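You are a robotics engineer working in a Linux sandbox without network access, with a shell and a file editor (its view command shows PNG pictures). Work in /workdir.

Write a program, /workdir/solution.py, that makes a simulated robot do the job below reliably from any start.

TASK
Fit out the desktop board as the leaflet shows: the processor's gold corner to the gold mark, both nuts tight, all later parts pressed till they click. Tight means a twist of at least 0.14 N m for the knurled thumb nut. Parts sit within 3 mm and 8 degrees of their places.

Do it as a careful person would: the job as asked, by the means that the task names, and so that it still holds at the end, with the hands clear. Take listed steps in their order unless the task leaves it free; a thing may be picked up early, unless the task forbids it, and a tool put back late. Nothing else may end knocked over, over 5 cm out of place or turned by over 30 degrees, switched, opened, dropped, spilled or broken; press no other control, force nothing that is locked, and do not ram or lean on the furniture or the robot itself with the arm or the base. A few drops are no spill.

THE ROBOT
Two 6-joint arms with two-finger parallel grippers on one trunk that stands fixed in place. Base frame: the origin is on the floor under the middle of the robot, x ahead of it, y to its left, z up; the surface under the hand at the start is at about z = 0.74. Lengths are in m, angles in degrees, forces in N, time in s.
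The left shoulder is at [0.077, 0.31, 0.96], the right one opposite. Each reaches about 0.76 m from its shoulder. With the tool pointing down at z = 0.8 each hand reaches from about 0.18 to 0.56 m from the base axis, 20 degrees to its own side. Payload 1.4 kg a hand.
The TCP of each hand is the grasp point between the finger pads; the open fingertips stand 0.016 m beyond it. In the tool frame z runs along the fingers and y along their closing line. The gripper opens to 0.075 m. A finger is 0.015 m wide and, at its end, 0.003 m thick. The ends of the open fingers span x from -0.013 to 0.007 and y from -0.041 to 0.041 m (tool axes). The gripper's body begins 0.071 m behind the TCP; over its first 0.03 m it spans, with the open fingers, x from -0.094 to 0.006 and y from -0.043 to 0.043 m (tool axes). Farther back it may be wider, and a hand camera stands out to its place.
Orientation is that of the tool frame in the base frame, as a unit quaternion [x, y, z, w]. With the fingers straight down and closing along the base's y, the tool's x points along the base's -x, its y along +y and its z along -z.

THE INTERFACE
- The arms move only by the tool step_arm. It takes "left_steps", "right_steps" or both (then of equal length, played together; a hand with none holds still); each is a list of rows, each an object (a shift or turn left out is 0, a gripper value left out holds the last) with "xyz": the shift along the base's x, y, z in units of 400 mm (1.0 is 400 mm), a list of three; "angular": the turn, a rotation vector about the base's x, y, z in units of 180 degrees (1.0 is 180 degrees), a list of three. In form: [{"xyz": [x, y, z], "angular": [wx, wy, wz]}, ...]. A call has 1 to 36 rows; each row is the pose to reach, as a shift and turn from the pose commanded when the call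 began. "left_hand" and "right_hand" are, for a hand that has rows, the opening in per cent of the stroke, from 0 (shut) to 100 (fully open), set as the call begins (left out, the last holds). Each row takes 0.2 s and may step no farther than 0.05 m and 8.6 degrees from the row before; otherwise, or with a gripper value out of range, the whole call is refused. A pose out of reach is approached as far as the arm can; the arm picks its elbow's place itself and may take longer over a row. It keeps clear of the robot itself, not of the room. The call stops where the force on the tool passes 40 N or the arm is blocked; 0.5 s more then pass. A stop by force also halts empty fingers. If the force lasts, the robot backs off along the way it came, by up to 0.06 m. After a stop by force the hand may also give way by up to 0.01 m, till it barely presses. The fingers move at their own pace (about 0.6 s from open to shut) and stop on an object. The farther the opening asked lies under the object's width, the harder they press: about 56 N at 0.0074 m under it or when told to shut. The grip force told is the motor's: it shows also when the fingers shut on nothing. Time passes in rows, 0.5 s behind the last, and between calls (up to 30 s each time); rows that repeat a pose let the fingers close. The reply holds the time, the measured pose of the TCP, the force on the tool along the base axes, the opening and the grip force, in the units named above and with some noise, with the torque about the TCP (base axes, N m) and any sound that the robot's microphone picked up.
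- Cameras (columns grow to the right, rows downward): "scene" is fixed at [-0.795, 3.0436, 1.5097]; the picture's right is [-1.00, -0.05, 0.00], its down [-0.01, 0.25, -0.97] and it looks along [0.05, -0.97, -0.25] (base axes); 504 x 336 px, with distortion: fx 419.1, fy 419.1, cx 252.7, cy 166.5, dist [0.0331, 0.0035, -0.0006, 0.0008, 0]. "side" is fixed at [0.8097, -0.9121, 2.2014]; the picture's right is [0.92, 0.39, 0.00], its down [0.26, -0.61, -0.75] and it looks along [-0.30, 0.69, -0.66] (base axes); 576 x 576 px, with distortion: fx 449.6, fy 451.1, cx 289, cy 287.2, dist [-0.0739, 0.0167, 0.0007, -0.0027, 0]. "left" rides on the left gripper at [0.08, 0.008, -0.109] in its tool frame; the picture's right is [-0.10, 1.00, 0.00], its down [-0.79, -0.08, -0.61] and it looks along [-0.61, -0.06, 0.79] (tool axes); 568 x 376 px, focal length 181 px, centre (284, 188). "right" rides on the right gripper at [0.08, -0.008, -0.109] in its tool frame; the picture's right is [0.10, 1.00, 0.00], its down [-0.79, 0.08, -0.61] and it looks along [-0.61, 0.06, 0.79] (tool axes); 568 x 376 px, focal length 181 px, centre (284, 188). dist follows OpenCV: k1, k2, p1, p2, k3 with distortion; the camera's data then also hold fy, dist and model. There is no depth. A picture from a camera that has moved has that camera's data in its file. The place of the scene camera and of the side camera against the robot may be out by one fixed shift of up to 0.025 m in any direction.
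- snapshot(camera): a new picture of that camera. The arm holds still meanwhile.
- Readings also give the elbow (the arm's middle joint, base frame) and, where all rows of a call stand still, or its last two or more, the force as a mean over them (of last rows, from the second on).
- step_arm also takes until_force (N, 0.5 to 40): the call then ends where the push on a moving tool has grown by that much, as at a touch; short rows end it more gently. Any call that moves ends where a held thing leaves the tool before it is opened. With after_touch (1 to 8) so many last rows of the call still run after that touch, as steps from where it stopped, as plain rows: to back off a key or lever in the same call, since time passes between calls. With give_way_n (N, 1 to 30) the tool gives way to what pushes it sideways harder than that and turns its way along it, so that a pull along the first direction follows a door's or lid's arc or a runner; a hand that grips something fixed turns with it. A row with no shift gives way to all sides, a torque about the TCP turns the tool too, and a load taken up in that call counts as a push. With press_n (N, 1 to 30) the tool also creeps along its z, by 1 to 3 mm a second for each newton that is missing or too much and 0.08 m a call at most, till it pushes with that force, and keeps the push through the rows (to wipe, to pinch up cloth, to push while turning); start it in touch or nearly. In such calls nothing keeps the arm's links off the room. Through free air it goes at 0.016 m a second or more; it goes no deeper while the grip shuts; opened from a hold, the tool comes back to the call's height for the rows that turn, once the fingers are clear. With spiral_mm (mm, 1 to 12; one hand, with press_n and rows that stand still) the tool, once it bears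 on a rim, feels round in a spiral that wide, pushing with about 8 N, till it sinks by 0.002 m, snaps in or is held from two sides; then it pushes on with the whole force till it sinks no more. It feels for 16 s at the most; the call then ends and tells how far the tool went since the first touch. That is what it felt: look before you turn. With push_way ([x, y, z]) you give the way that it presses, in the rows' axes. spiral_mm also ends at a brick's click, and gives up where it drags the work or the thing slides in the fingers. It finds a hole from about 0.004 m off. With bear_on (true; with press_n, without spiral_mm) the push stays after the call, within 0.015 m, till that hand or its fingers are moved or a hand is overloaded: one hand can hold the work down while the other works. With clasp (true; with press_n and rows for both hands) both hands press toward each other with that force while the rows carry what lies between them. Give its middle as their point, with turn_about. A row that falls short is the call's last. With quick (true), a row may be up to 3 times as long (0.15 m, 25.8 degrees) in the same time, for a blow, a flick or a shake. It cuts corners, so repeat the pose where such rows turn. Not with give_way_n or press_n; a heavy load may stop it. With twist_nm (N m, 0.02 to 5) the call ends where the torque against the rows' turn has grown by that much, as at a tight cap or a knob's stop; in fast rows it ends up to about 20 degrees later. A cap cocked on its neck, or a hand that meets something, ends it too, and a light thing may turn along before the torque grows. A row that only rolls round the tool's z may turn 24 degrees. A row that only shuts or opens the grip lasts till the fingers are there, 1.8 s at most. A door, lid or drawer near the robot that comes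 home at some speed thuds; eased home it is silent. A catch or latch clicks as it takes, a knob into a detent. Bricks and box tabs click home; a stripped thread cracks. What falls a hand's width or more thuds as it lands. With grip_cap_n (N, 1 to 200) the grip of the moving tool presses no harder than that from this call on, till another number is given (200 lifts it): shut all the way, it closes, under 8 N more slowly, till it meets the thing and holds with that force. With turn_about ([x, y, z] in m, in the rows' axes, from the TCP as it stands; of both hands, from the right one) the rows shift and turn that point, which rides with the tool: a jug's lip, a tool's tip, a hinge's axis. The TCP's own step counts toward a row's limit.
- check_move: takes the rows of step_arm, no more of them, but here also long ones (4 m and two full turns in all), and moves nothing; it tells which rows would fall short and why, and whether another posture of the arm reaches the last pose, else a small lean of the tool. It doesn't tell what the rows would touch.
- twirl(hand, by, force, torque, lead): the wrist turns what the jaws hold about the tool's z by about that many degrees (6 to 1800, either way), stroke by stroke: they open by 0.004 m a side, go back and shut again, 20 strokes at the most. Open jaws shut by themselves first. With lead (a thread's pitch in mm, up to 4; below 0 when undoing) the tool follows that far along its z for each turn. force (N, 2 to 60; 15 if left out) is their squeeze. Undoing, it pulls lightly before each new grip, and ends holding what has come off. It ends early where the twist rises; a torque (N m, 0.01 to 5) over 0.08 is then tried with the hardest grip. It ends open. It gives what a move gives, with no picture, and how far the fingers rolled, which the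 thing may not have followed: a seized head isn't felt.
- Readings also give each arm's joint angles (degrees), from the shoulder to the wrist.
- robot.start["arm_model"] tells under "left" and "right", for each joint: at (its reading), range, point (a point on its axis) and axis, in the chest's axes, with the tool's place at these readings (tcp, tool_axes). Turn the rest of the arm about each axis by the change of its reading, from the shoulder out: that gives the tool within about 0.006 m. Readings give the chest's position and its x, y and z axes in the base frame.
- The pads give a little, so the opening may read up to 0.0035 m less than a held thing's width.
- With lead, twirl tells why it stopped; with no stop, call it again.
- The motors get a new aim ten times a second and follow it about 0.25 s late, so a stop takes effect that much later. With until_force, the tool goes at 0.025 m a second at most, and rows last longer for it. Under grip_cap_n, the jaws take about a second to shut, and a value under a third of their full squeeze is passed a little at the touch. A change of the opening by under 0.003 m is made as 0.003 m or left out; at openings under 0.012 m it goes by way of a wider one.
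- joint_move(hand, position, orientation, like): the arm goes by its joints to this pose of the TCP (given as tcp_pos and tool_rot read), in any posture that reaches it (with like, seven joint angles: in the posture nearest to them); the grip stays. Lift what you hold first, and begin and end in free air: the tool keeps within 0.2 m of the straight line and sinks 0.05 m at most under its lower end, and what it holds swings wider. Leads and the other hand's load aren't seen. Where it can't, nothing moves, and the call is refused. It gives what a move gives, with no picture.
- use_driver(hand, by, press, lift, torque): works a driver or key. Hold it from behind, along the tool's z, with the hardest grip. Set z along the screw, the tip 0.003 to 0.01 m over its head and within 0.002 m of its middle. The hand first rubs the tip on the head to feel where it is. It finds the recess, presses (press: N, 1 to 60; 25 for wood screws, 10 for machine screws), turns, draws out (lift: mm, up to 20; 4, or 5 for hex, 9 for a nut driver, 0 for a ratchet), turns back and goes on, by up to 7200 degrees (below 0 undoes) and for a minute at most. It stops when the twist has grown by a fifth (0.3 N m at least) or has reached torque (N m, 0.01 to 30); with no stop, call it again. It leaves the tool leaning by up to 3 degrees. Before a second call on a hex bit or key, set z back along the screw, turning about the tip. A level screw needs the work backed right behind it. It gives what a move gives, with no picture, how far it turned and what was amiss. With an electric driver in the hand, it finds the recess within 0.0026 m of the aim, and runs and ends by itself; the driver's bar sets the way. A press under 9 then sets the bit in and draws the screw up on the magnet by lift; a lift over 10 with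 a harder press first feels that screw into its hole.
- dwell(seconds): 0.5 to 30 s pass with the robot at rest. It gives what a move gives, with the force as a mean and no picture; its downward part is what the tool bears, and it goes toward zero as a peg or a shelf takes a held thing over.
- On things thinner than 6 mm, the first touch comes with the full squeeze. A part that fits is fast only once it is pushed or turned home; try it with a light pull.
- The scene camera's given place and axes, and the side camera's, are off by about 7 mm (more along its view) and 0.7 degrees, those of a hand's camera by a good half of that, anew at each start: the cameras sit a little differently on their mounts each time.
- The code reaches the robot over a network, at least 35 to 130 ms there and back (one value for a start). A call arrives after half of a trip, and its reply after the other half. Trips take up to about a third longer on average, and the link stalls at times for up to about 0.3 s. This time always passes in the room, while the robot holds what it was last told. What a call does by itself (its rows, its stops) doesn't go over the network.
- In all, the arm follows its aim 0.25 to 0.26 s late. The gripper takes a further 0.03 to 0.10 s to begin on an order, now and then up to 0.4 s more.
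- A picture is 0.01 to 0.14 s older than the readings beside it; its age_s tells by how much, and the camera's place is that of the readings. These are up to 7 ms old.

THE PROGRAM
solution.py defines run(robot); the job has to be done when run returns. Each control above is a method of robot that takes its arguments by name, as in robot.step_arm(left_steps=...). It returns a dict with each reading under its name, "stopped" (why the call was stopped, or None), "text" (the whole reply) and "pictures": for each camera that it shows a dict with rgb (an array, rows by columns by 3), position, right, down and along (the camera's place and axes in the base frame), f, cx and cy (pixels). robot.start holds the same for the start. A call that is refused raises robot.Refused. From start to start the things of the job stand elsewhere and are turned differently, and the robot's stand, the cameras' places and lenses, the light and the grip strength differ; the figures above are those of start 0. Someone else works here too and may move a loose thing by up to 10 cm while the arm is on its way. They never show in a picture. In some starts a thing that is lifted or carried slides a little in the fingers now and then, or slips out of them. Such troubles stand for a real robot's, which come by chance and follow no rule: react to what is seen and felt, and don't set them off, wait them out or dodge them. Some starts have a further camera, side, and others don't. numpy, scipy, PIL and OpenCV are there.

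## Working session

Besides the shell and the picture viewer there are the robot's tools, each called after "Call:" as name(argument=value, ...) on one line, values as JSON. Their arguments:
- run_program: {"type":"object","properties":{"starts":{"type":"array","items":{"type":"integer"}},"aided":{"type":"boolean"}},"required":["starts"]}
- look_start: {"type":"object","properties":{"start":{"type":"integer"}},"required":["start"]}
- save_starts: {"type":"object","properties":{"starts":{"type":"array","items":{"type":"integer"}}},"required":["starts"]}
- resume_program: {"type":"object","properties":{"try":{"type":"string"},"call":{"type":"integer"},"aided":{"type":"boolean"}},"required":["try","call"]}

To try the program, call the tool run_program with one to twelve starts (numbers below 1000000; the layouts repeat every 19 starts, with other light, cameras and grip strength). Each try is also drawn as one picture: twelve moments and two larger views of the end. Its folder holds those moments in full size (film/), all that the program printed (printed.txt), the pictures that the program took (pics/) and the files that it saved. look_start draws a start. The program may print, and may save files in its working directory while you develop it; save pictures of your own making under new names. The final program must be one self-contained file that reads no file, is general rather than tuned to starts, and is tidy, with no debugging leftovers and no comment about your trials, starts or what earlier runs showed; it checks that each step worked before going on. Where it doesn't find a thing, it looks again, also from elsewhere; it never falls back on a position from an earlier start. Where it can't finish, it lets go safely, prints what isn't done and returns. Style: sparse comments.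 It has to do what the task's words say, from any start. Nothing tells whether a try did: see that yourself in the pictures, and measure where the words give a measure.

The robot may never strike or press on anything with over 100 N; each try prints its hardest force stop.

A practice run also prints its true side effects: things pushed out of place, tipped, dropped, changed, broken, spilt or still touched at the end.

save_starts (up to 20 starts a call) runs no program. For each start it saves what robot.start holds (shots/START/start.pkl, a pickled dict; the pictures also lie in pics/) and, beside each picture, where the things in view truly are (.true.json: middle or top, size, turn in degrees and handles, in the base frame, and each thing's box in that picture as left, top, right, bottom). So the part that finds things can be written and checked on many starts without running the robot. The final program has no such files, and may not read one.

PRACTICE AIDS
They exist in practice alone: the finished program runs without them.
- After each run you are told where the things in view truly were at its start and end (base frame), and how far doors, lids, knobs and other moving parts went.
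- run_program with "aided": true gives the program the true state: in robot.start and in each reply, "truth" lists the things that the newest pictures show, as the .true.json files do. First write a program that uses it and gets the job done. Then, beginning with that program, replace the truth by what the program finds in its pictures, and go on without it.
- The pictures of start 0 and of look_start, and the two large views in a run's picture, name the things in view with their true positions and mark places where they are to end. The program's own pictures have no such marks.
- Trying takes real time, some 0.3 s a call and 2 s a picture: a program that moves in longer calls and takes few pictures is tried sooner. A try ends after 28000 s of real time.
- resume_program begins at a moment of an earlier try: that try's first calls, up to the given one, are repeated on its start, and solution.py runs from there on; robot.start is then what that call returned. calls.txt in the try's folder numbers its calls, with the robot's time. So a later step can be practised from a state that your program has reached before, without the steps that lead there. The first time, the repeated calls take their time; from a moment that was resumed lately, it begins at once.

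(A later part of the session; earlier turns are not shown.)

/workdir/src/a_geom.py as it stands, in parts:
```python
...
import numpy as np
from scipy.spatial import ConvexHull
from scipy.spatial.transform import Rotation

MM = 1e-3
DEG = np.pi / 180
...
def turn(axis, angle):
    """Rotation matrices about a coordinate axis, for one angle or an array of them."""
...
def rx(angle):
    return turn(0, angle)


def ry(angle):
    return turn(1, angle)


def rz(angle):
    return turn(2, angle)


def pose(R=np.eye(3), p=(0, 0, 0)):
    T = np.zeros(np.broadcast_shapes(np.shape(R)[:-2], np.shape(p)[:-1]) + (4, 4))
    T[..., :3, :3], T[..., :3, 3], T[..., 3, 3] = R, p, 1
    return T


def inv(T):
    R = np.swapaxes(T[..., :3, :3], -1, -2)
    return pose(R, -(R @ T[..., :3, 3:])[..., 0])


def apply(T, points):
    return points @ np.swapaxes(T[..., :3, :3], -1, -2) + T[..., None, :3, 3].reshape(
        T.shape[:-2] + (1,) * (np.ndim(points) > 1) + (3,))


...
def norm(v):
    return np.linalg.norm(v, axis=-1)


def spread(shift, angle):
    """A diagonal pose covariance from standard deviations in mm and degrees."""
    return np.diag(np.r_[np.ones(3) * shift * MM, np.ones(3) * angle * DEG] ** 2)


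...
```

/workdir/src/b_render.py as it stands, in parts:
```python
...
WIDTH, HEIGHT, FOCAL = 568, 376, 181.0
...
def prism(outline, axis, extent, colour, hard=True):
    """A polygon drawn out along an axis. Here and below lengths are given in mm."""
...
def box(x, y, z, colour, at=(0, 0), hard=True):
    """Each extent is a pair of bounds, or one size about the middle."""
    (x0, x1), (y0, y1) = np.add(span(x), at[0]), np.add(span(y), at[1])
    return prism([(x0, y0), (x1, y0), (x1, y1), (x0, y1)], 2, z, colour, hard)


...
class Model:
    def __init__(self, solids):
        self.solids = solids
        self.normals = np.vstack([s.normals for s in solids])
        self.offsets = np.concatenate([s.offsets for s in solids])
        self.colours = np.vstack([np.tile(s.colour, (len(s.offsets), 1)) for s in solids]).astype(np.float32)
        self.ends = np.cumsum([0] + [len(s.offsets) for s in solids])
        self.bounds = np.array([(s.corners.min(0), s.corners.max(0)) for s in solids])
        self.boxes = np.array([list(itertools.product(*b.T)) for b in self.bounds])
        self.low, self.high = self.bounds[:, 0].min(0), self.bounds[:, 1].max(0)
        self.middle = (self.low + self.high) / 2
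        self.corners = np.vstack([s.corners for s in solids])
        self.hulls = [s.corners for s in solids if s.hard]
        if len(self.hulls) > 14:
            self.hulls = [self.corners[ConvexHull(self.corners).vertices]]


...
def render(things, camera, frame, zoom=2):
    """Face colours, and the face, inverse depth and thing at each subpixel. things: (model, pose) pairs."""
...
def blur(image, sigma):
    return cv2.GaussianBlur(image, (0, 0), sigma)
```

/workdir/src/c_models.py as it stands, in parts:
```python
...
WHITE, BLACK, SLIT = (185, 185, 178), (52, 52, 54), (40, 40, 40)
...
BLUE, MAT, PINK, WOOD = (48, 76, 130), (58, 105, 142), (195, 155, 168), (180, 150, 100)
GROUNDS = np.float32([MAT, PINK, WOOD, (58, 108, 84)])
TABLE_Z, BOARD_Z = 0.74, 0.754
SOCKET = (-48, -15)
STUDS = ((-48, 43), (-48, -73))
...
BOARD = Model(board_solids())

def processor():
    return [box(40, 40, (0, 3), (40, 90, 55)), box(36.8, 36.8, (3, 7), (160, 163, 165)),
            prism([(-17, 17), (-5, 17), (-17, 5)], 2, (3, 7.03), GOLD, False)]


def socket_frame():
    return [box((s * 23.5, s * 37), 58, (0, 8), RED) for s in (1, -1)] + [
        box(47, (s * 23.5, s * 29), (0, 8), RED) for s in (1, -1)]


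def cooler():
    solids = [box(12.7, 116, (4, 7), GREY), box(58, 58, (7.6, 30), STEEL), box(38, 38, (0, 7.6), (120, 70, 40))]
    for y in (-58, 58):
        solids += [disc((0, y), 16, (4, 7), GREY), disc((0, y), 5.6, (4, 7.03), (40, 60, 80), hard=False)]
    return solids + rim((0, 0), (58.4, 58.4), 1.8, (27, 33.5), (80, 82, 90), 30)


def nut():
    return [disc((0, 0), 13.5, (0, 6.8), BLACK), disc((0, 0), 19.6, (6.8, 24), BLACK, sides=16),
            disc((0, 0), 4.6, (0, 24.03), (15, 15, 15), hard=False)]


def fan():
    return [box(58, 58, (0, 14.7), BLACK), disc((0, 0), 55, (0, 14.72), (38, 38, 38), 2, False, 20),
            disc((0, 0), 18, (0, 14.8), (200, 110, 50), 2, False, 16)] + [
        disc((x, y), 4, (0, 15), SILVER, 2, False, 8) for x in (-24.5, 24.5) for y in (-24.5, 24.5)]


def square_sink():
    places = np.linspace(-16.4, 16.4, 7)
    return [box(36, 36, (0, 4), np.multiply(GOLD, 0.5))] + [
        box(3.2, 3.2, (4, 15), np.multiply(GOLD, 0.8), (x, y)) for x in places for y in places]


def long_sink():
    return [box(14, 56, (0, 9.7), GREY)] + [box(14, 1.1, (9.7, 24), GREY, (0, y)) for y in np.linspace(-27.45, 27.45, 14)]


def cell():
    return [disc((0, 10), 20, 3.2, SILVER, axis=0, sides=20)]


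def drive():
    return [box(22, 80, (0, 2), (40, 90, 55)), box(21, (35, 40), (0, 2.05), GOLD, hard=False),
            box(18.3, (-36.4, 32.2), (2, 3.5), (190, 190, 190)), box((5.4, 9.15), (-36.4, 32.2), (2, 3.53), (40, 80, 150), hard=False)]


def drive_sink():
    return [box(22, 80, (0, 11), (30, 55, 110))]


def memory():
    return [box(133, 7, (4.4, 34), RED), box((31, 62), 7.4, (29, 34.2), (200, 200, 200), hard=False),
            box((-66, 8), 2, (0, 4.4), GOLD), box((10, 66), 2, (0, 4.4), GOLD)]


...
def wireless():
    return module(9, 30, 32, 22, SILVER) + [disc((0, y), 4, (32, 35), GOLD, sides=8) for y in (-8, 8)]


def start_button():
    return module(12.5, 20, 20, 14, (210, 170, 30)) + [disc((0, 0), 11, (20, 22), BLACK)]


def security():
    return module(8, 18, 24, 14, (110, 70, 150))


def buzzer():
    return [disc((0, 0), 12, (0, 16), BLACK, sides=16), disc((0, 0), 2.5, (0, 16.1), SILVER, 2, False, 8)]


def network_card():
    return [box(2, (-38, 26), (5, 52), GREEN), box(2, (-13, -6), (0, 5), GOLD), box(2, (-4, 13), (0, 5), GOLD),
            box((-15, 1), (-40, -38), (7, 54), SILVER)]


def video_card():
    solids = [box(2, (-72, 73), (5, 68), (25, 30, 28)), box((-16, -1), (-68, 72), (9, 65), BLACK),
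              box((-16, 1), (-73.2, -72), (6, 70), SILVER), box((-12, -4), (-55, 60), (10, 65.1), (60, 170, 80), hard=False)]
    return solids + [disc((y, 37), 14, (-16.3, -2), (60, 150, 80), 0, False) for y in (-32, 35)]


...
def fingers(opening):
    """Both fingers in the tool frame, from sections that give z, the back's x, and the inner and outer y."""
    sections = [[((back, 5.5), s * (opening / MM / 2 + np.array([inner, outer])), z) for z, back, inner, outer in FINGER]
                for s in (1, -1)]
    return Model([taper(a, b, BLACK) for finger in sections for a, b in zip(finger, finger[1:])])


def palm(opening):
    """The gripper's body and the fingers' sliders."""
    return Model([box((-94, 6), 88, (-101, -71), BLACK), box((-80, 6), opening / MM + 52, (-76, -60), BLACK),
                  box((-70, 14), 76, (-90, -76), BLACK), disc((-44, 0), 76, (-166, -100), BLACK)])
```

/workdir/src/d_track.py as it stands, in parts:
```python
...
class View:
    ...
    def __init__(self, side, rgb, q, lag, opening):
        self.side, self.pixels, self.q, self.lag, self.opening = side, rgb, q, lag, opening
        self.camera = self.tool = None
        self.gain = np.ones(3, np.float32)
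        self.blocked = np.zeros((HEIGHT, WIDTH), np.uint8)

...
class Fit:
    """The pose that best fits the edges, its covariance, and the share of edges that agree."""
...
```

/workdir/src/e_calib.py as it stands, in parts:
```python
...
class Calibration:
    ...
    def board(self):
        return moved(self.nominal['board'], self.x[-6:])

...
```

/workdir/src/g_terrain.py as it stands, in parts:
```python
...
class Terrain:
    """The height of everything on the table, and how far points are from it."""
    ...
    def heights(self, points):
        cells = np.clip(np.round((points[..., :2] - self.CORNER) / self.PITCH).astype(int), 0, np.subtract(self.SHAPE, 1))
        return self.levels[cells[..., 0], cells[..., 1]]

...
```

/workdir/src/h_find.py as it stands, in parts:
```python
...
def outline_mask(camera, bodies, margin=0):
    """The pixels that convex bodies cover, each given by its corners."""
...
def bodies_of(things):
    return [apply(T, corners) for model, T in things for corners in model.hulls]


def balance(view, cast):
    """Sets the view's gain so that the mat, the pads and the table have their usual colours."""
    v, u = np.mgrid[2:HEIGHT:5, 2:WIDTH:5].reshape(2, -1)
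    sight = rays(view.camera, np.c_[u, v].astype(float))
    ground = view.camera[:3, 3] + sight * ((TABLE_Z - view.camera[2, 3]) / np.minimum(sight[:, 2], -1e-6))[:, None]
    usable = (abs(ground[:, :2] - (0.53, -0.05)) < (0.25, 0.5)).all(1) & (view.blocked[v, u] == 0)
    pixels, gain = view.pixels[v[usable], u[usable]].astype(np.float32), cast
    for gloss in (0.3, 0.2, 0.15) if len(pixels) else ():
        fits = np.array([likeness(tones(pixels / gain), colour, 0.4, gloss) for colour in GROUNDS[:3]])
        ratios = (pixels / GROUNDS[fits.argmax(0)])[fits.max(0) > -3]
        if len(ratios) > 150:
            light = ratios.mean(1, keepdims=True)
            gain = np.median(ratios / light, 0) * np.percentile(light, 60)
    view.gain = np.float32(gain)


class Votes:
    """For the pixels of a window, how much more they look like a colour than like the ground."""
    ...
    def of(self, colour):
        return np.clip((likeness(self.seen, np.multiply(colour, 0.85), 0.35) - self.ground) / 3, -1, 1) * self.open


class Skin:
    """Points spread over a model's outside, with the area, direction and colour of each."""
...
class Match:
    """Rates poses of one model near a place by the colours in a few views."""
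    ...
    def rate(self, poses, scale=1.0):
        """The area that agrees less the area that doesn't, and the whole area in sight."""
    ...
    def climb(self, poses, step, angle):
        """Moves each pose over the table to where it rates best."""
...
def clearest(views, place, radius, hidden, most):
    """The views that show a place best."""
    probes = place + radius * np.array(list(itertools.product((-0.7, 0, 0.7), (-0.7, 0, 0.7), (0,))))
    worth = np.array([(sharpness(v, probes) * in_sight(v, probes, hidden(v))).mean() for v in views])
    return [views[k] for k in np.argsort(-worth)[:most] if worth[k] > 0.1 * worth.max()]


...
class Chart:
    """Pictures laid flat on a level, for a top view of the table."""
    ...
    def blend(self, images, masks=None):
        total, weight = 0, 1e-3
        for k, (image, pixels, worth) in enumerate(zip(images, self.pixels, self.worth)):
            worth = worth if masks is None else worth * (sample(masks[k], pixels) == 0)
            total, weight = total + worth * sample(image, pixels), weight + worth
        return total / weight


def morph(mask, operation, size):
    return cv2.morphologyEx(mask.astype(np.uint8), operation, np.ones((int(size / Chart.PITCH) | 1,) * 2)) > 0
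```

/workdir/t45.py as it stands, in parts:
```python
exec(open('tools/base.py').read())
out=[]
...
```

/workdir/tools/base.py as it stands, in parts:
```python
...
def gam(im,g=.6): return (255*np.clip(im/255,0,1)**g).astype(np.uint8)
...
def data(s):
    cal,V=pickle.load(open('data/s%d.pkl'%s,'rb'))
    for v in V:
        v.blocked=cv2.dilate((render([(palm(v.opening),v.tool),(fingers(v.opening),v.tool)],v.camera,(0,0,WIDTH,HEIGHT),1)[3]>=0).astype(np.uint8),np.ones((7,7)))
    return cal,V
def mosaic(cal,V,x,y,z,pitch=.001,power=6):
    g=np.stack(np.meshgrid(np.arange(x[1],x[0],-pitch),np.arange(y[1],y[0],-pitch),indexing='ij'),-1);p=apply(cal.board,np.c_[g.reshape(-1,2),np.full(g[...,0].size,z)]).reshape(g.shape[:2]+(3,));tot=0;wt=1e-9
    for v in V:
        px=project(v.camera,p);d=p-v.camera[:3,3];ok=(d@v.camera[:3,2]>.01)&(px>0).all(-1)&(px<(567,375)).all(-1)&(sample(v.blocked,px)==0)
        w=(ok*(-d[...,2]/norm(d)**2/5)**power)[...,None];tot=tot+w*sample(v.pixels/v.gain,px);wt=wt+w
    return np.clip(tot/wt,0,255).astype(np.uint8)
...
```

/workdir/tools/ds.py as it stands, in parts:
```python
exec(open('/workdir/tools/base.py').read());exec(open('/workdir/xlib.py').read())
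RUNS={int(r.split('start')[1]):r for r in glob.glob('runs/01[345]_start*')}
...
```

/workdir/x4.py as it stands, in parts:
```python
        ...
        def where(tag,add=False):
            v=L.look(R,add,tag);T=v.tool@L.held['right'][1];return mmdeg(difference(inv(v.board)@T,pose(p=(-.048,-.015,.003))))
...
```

View /workdir/v/a.png

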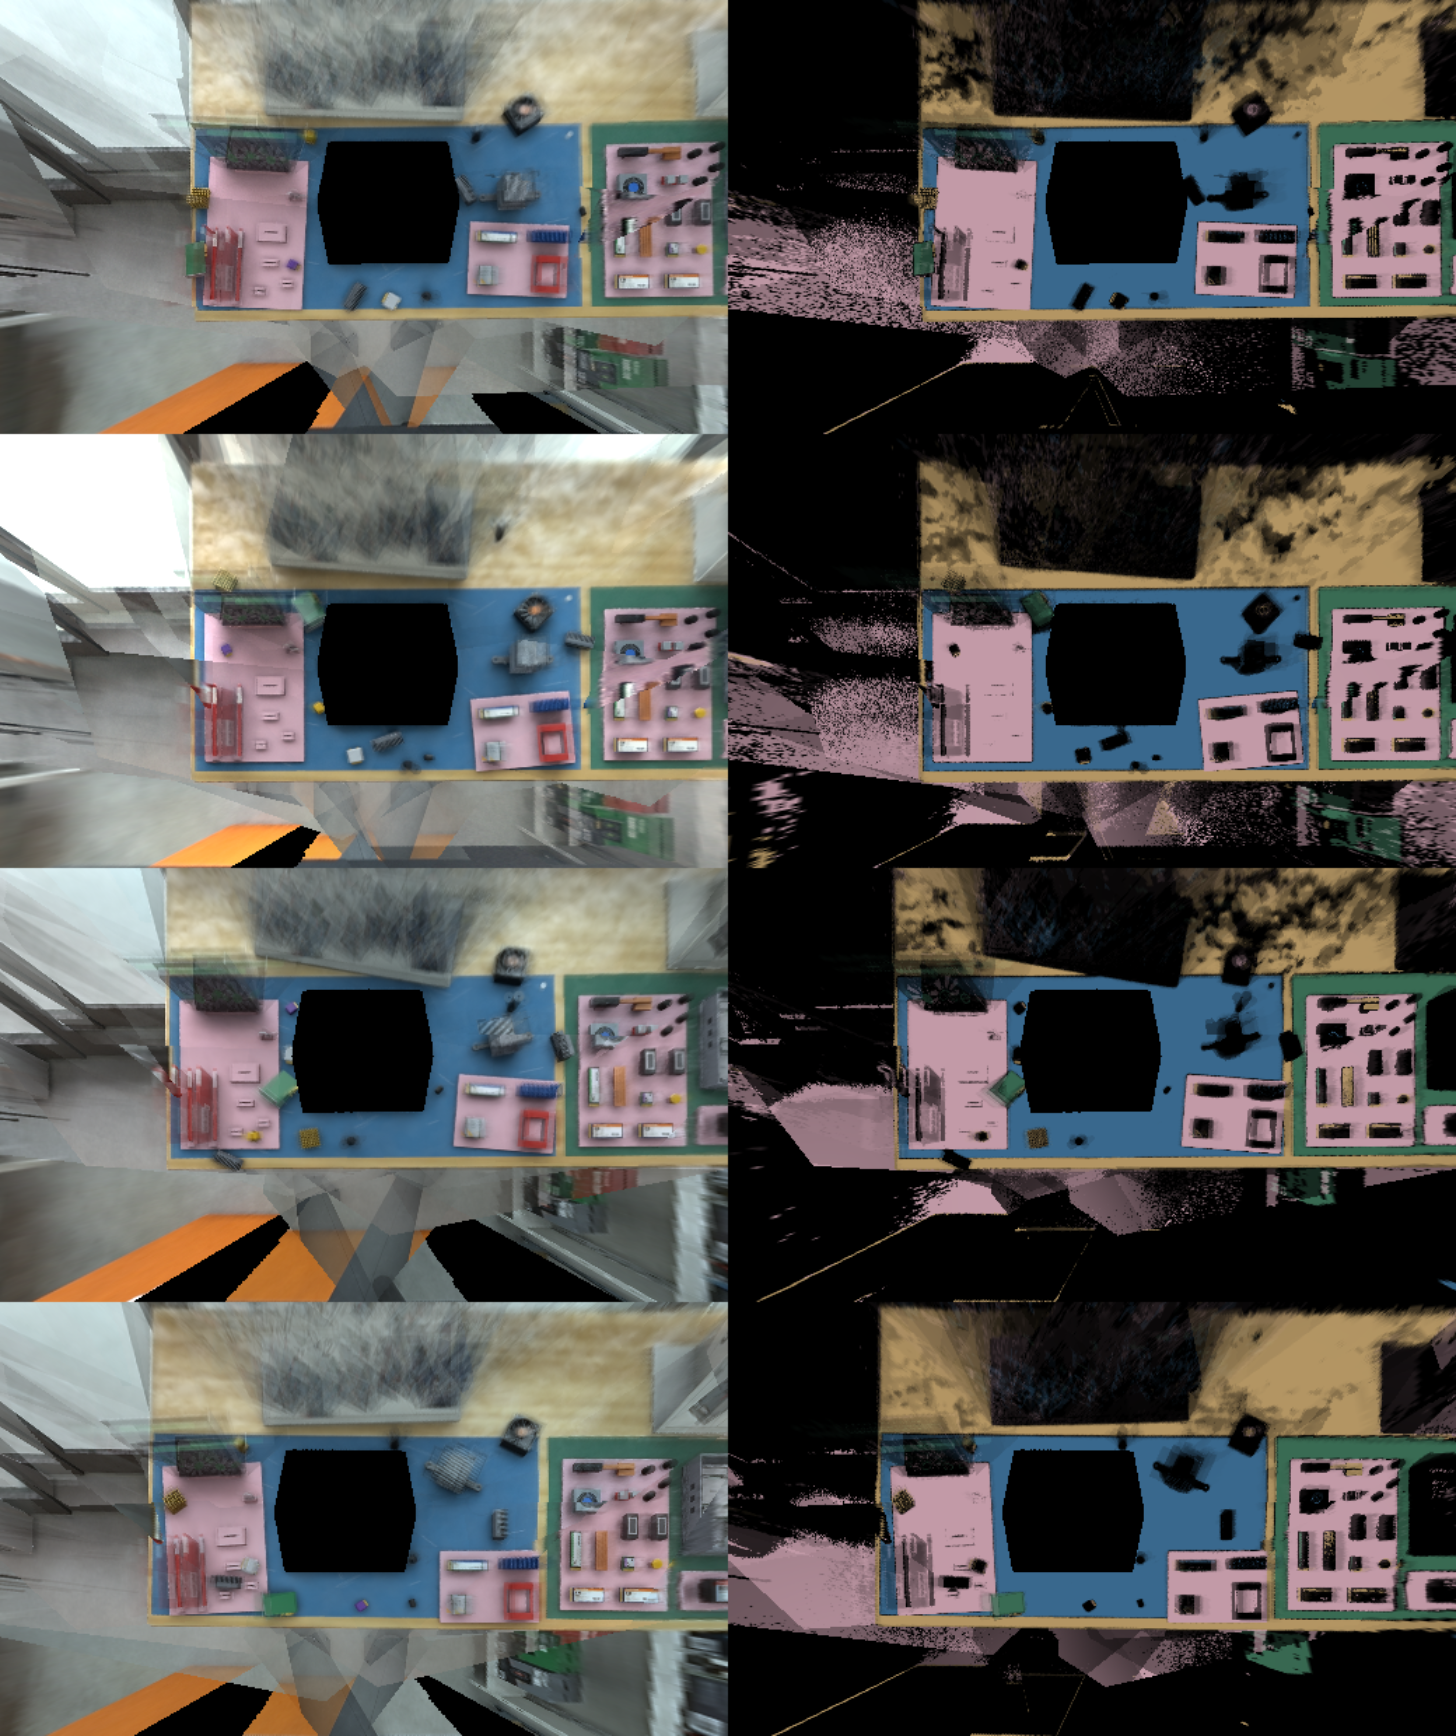

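```bash
cd /workdir; python3 - <<'E'
p='/workdir/src/b_render.py';s=open(p).read()
s=s.replace("""        if len(self.hulls) > 14:
            self.hulls = [self.corners[ConvexHull(self.corners).vertices]]
""","")
open(p,'w').write(s)
p='/workdir/src/a_geom.py';s=open(p).read()
s=s.replace("from scipy.spatial import ConvexHull\n","")
open(p,'w').write(s)
p='/workdir/src/c_models.py';s=open(p).read()
s=s.replace("np.float32([MAT, PINK, WOOD, (58, 108, 84)])","np.float32([MAT, PINK, WOOD, (225, 205, 165), (58, 108, 84)])")
s=s.replace("""def processor():""","""FOAMS = {'network card': ((3, -36), (38, 61), 27), 'wireless module': ((-61, -36), (17, 36), 23),
         'start button': ((-104, -74), (16, 28), 15), 'security module': ((-123, -18), (16, 28), 15),
         'clock cell': ((75, -80), (12, 24), 20), 'video card': ((139, 0), (30, 110), 86)}


def rack_solids():
    solids = [box(318, 212, (0, 5), PINK)] + [box(150, 20, (5, 11), PINK, (-75, y)) for y in (34, 80)]
    for at, size, length in FOAMS.values():
        solids += [box(*size, (5, 11), PINK, at), box(2.8, length, (5, 11.03), SLIT, at, False)]
    return solids


RACK, PAD = Model(rack_solids()), Model([box(150, 212, (0, 5), PINK)])


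def processor():""")
open(p,'w').write(s)
E
cat > src/i_kinds.py <<'E'


# ---------------------------------------------------------------- the leaflet

RESTS = {'up': np.eye(3), 'front': ry(-np.pi / 2), 'back': ry(np.pi / 2), 'left': rx(-np.pi / 2), 'right': rx(np.pi / 2),
         'down': rx(np.pi)}


class Kind:
    """A kind of part. turns: how often it fits in a full turn. entry: its height over the seat at the first touch.

    Its rests are named after the side that lies below, the usual ones before the bar."""

    def __init__(self, name, solids, seats, turns, entry, rests):
        self.name, self.model, self.turns, self.entry = name, Model(solids), turns, entry * MM
        self.seats = [pose(p=np.array(seat) * MM) for seat in seats]
        self.skin, self.radius = Skin(self.model), norm(self.model.high - self.model.middle)
        self.rests = {name: RESTS[name] for name in rests.replace('|', '').split()}
        self.usual = rests.split('|')[0].split()

    def lying(self, rest, yaw, at):
        """Poses on a rest, with the part's middle over the given points and its lowest corner on their level."""
        R = self.rests[rest]
        drop = ((self.model.corners - self.model.middle) @ R[2]).min()
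        R = rz(yaw) @ R
        return pose(R, at - drop * Z - R @ self.model.middle)


def leaflet():
    return [
        [Kind('processor', processor(), [(*SOCKET, 3)], 1, 2.7, 'up |')],
        [Kind('socket frame', socket_frame(), [(*SOCKET, 0)], 2, 5.7, 'up |')],
        [Kind('cooler', cooler(), [(*SOCKET, 10)], 2, 17.5, 'up | front')],
        [Kind('thumb nut', nut(), [(*at, 17) for at in STUDS], 0, 14.5, 'up | front down')],
        [Kind('fan', fan(), [(*SOCKET, 40)], 4, 3.5, 'up | down')],
        [Kind('square heat sink', square_sink(), [(62, 38, 1.5)], 4, 2.5, 'up | front down'),
         Kind('long heat sink', long_sink(), [(-109, 18, 1), (-109, -48, 1)], 2, 2.5, 'front | up down')],
        [Kind('clock cell', cell(), [(18, 50, 1)], 2, 7.5, 'up | front'),
         Kind('stick drive', drive(), [(14, -20, 2)], 1, 7, 'up |')],
        [Kind('drive heat sink', drive_sink(), [(14, -20, 5.5)], 2, 3.5, 'up | front')],
        [Kind('memory stick', memory(), [(-42, 86, 1.5), (-42, 106, 1.5)], 1, 4.5, 'up | left right')],
        [Kind('security module', security(), [(104, 66, 1.2)], 2, 5, 'front | up left down'),
         Kind('buzzer', buzzer(), [(104, 102, 1)], 0, 3.3, 'front | up down'),
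         Kind('start button', start_button(), [(62, 98, 1.2)], 2, 5, 'front | up left down'),
         Kind('wireless module', wireless(), [(58, -14, 1.2)], 2, 5, 'front | up left')],
        [Kind('network card', network_card(), [(54, -70, 1.2)], 1, 5, 'front | back up')],
        [Kind('video card', video_card(), [(108, -50, 1.2)], 1, 5, 'up | front back')]]


class Part:
    """One part: its pose, if known, and how well that is known."""

    def __init__(self, kind):
        self.kind, self.model = kind, kind.model
        self.T, self.covariance, self.state = None, None, 'loose'

    @property
    def middle(self):
        return apply(self.T, self.model.middle)
E
cat > src/j_scene.py <<'E'


# ---------------------------------------------------------------- what lies where

class Scene:
    def __init__(self, board, kinds, views):
        self.board, self.views = board, list(views)
        self.parts = [Part(kind) for kind in kinds for _ in kind.seats]
        self.pads, self.walls, self.area = [], [], None
        self.find_ground()
        self.floor = Terrain([(BOARD, board)] + self.pads)

    def things(self, but=()):
        return [(p.model, p.T) for p in self.parts if p.T is not None and p.state != 'held' and p not in but]

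    def backdrop(self, view):
        """The pixels that show the hand, the board or what is beyond the table."""
        if view.backdrop is None:
            view.backdrop = view.blocked | outline_mask(view.camera, bodies_of([(BOARD, self.board)] + view.hand + self.walls), 1)
            if self.area is not None:
                view.backdrop |= 1 - outline_mask(view.camera, self.area)
        return view.backdrop

    def hider(self, but=()):
        bodies, masks = bodies_of(self.things(but)), {}

        def hidden(view):
            if view not in masks:
                masks[view] = self.backdrop(view) | outline_mask(view.camera, bodies, 1)
            return masks[view]
        return hidden

    def find_ground(self):
        """Finds the mat, the two pads on it and the leaflet behind it."""
        chart = Chart(self.views, TABLE_Z + 0.003, self.backdrop)
        votes = [Votes(v, (0, 0, WIDTH, HEIGHT), v.blocked) for v in self.views]
        mat, pink, wood = [chart.blend([np.float32((w.grounds.argmax(0) == k) & (w.ground > -4)) for w in votes]) for k in range(3)]
        grey = chart.blend([np.float32(norm(w.seen[..., 1:]) < 0.17) for w in votes])
        local = apply(inv(self.board), chart.points.reshape(-1, 3)).reshape(chart.points.shape)[..., :2]
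        on_mat = morph(mat > 0.6, cv2.MORPH_OPEN, 0.008) & (abs(local) < (0.3, 0.5)).all(-1)
        low, high = np.percentile(local[on_mat], (0.3, 99.7), axis=0)
        self.mat = low, high
        inside = ((local > low - 0.012) & (local < high + 0.012)).all(-1)
        for model, s in ((RACK, 1), (PAD, -1)):
            self.pads.append(self.find_pad(model, chart, np.where(inside & (local[..., 1] * s > 0), pink, 0) - mat - wood))
        behind = (local[..., 0] > high[0] - 0.03) & (abs(local[..., 1]) < 0.33) & (chart.seen > 0)
        leaflet = chart.points[morph((grey > 0.5) & behind, cv2.MORPH_OPEN, 0.06)][:, :2]
        if len(leaflet):
            outline = cv2.approxPolyDP(cv2.convexHull(leaflet / MM), 4, True)[:, 0]
            self.walls.append((Model([prism(outline, 2, (0, 300), WHITE)]), pose(p=TABLE_Z * Z)))
        xs, ys = np.linspace(low[0] - 0.025, high[0] + 0.16, 12), np.linspace(low[1] - 0.06, high[1] + 0.02, 20)
        self.area = [apply(self.board, np.array(list(itertools.product(xs[i:i + 2], ys[j:j + 2], (-0.014, 0.002)))))
                     for i in range(len(xs) - 1) for j in range(len(ys) - 1)]
        for view in self.views:
            view.backdrop = None

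    def find_pad(self, model, chart, votes):
        found = []
        for yaw in np.arctan2(self.board[1, 0], self.board[0, 0]) + np.arange(-12, 12.1, 1) * DEG:
            kernel = np.zeros((141, 141), np.float32)
            corners = (model.corners[:4] @ rz(yaw).T)[:, 1::-1] / chart.PITCH + 70
            cv2.fillConvexPoly(kernel, np.round(corners * 16).astype(np.int32), 1, shift=4)
            _, best, _, at = cv2.minMaxLoc(cv2.filter2D(np.float32(votes - 0.2), -1, kernel) + 0.2 * kernel.sum())
            found.append((best, pose(rz(yaw), np.r_[chart.points[at[::-1]][:2], TABLE_Z])))
        T = max(found, key=lambda f: f[0])[1]
        views = clearest(self.views, T[:3, 3], 0.1, self.backdrop, 3)
        covariance = spread(np.array([4, 4, 0.5]), np.array([0.05, 0.05, 1.5]))
        return model, Fit(model, T, covariance, views, lambda v: v.hand, rounds=(2, 1, 1)).T

    def level(self, places):
        return self.floor.heights(places)[..., 0]

    def search(self, part, views, place, reach, hidden, rests=None):
        """The likeliest pose of a part within reach of a place, with its score and the share of it that agrees."""
        kind = part.kind
        views = clearest(views, place, kind.radius, hidden, 3)
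        match = Match(kind.skin, views, place, 1.5 * kind.radius + reach, hidden)
        step = max(0.004, kind.radius / 5)
        offsets = np.arange(-int(reach / step), int(reach / step) + 1) * step
        at = place + np.array(list(itertools.product(offsets, offsets, [0])))
        at[:, 2] = np.minimum(self.level(at), TABLE_Z + 0.005)
        starts, odds = [], []
        for rest in rests or kind.rests:
            turns = kind.turns if rest in ('up', 'down') else 1
            yaws = np.arange(0, 2 * np.pi / turns - 0.01, np.pi / 8) if turns else np.zeros(1)
            poses = kind.lying(rest, yaws[:, None], at)
            score = match.rate(poses.reshape(-1, 4, 4))[0].reshape(len(yaws), -1)
            best = np.argsort(-score.max(1))[:6]
            starts.append(poses[best, score.argmax(1)[best]])
            odds += [1 if rest in kind.usual else 0.8] * len(best)
        poses, score = match.climb(np.vstack(starts), step / 2, np.pi / 16)
        T = poses[(score * odds).argmax()]
        (score,), (area,) = match.rate(T[None])
        (wider,), (wide_area,) = match.rate(T[None], 1.4)
        spill = max(0, wider - score + 0.2 * (wide_area - area))
        return T, score - spill, (score - spill) / (area + 0.05 * kind.radius ** 2)

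    def find(self, parts, views):
        """Looks for parts all over the table, the big ones first."""
        hidden = self.hider(parts)
        chart = Chart(views, TABLE_Z + 0.011, hidden)
        votes = [Votes(v, (0, 0, WIDTH, HEIGHT), hidden(v)) for v in views]
        for part in sorted(parts, key=lambda p: -p.kind.radius):
            part.T, kind = None, part.kind
        for part in sorted(parts, key=lambda p: -p.kind.radius):
            kind, hidden = part.kind, self.hider()
            size = np.sort(kind.model.high - kind.model.low)[1]
            likely = blur(np.maximum(chart.blend([w.of(kind.skin.main) for w in votes], [hidden(v) for v in views]), -0.3),
                          0.25 * size / chart.PITCH)
            found = []
            for _ in range(5):
                _, peak, _, at = cv2.minMaxLoc(likely)
                if peak > 0.1:
                    found.append(self.search(part, views, chart.points[at[::-1]].astype(float), 0.005 + 0.45 * kind.radius, hidden))
                    cv2.circle(likely, at, int((0.008 + 0.7 * kind.radius) / chart.PITCH), -1, -1)
            part.found = [(round(f[1] * 1e6), round(f[2], 2)) for f in found]
            found = [f for f in found if f[2] > 0.35]
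            if found:
                part.T = max(found, key=lambda f: f[1] * f[2])[0]
E
python3 - <<'E'
p='/workdir/src/d_track.py';s=open(p).read()
s=s.replace("self.camera = self.tool = None\n","self.camera = self.tool = self.backdrop = None\n        self.hand = []\n")
open(p,'w').write(s)
p='/workdir/tools/base.py';s=open(p).read()
s=s.replace("""        v.blocked=cv2.dilate((render([(palm(v.opening),v.tool),(fingers(v.opening),v.tool)],v.camera,(0,0,WIDTH,HEIGHT),1)[3]>=0).astype(np.uint8),np.ones((7,7)))
""","""        v.blocked=outline_mask(v.camera,bodies_of([(palm(v.opening),v.tool)]),3);v.hand=[(fingers(v.opening),v.tool)];v.backdrop=None
        balance(v,np.ones(3),cal.board)
""")
open(p,'w').write(s)
p='/workdir/src/h_find.py';s=open(p).read()
s=s.replace("def balance(view, cast):","def balance(view, cast, board):")
s=s.replace("""    usable = (abs(ground[:, :2] - (0.53, -0.05)) < (0.25, 0.5)).all(1) & (view.blocked[v, u] == 0)
""","""    ground = abs(apply(inv(board), ground)[:, :2])
    usable = (ground < (0.21, 0.4)).all(1) & (ground > 0.135).any(1) & (view.blocked[v, u] == 0)
""")
open(p,'w').write(s)
E
cat > t46.py <<'E'
exec(open('tools/base.py').read())
kinds=[k for st in leaflet() for k in st];out=[]
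def draw(sc,cal,V,pitch=.001):
    x,y=(-.26,.28),(-.5,.44);m=mosaic(cal,V,x,y,-.006,pitch,3);m=gam(m,.8)
    def px(c): l=apply(inv(cal.board),c);return np.int32(np.c_[y[1]-l[:,1],x[1]-l[:,0]]/pitch*4)
    for md,T in sc.pads+sc.walls:
        for c in md.hulls: cv2.polylines(m,[cv2.convexHull(px(apply(T,c)))],True,(0,255,255),1,shift=2)
    for p in sc.parts:
        if p.T is not None:
            for c in p.model.hulls[:4]: cv2.polylines(m,[cv2.convexHull(px(apply(p.T,c)))],True,(255,255,0),1,shift=2)
            cv2.putText(m,p.kind.name[:4]+''.join(n[0] for n,R in p.kind.rests.items() if R[2]@p.T[2,:3]>.8).upper(),tuple(px(p.middle[None])[0]//4+(10,-10)),0,.45,(255,255,255),1)
    return m
for s in map(int,sys.argv[1:]):
    cal,V=data(s);t=time.time();sc=Scene(cal.board,kinds,V);t1=time.time();sc.find(sc.parts,V)
    print(s,'t %.1f %.1f'%(t1-t,time.time()-t1),np.r_[sc.mat]*1e3,' '.join('%s%s'%(p.kind.name[:4],sorted(p.found)[::-1][:2]) for p in sc.parts).replace(', ',','))
    out.append(draw(sc,cal,V))
while len(out)%2: out.append(out[0]*0)
cv2.imwrite('v/a.png',np.vstack([np.hstack(out[i:i+2]) for i in range(0,len(out),2)])[...,::-1])
E
python3 t46.py 1 10 11 16
```

```text
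1 t 1.7 4.1 [-225.14 -412.5   161.96  412.11] proc[] sock[(1300,np.float64(0.67)),(1150,np.float64(0.6))] cool[(951,np.float64(0.54)),(731,np.float64(0.6))] thum[(358,np.float64(0.62)),(237,np.float64(0.4))] thum[(241,np.float64(0.41)),(237,np.float64(0.4))] fan[(1367,np.float64(0.43)),(1341,np.float64(0.42))] squa[(7,np.float64(0.05))] long[(616,np.float64(0.52)),(529,np.float64(0.46))] long[(529,np.float64(0.46)),(341,np.float64(0.55))] cloc[(153,np.float64(0.53)),(141,np.float64(0.6))] stic[] driv[(564,np.float64(0.33)),(547,np.float64(0.33))] memo[(600,np.float64(0.23)),(382,np.float64(0.15))] memo[(600,np.float64(0.23)),(382,np.float64(0.15))] secu[(235,np.float64(0.5))] buzz[(93,np.float64(0.6)),(86,np.float64(0.56))] star[(-53,np.float64(-0.13))] wire[(447,np.float64(0.66)),(300,np.float64(0.57))] netw[] vide[(1755,np.float64(0.22)),(1714,np.float64(0.22))]
10 t 1.5 4.3 [-224.59 -411.58  161.32  410.4 ] proc[] sock[(1792,np.float64(0.8)),(1166,np.float64(0.78))] cool[(985,np.float64(0.6)),(341,np.float64(0.3))] thum[(403,np.float64(0.66)),(403,np.float64(0.66))] thum[(204,np.float64(0.32)),(194,np.float64(0.42))] fan[(200,np.float64(0.06)),(190,np.float64(0.06))] squa[] long[(657,np.float64(0.58)),(574,np.float64(0.47))] long[(574,np.float64(0.47)),(538,np.float64(0.53))] cloc[(194,np.float64(0.6)),(75,np.float64(0.35))] stic[] driv[(547,np.float64(0.35)),(527,np.float64(0.34))] memo[(520,np.float64(0.22)),(513,np.float64(0.22))] memo[(520,np.float64(0.22)),(513,np.float64(0.22))] secu[(232,np.float64(0.51))] buzz[(164,np.float64(0.55)),(50,np.float64(0.72))] star[(142,np.float64(0.31))] wire[(542,np.float64(0.55)),(225,np.float64(0.51))] netw[] vide[(239,np.float64(0.41)),(169,np.float64(0.28))]
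11 t 1.7 4.7 [-225.08 -410.03  159.89  410.76] proc[] sock[(1361,np.float64(0.73)),(1349,np.float64(0.72))] cool[(688,np.float64(0.53)),(676,np.float64(0.5))] thum[(260,np.float64(0.5)),(249,np.float64(0.47))] thum[(357,np.float64(0.7)),(242,np.float64(0.44))] fan[(1334,np.float64(0.43)),(1297,np.float64(0.42))] squa[] long[(538,np.float64(0.46)),(523,np.float64(0.44))] long[(538,np.float64(0.46)),(523,np.float64(0.44))] cloc[(157,np.float64(0.61)),(139,np.float64(0.47))] stic[] driv[(664,np.float64(0.36)),(645,np.float64(0.35))] memo[(794,np.float64(0.38)),(485,np.float64(0.21))] memo[(588,np.float64(0.28)),(558,np.float64(0.27))] secu[(12,np.float64(0.03))] buzz[(116,np.float64(0.55)),(60,np.float64(0.27))] star[(180,np.float64(0.39))] wire[(397,np.float64(0.77)),(391,np.float64(0.8))] netw[] vide[(2129,np.float64(0.26)),(2125,np.float64(0.27))]
16 t 1.7 4.8 [-224.39 -410.47  161.29  410.68] proc[] sock[(1637,np.float64(0.75)),(1315,np.float64(0.6))] cool[(838,np.float64(0.56)),(676,np.float64(0.48))] thum[(284,np.float64(0.58)),(213,np.float64(0.87))] thum[(284,np.float64(0.58)),(158,np.float64(0.25))] fan[(1498,np.float64(0.47)),(1476,np.float64(0.46))] squa[(-51,np.float64(-0.21))] long[(602,np.float64(0.63)),(551,np.float64(0.78))] long[(602,np.float64(0.63)),(478,np.float64(0.4))] cloc[(132,np.float64(0.44)),(119,np.float64(0.4))] stic[(1,np.float64(0.01)),(-6,np.float64(-0.07))] driv[(578,np.float64(0.32)),(332,np.float64(0.27))] memo[(740,np.float64(0.36)),(592,np.float64(0.26))] memo[(635,np.float64(0.3)),(297,np.float64(0.19))] secu[(131,np.float64(0.28))] buzz[(92,np.float64(0.65)),(77,np.float64(0.26))] star[] wire[(521,np.float64(0.51)),(492,np.float64(0.49))] netw[] vide[(2278,np.float64(0.31)),(2016,np.float64(0.28))]
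```

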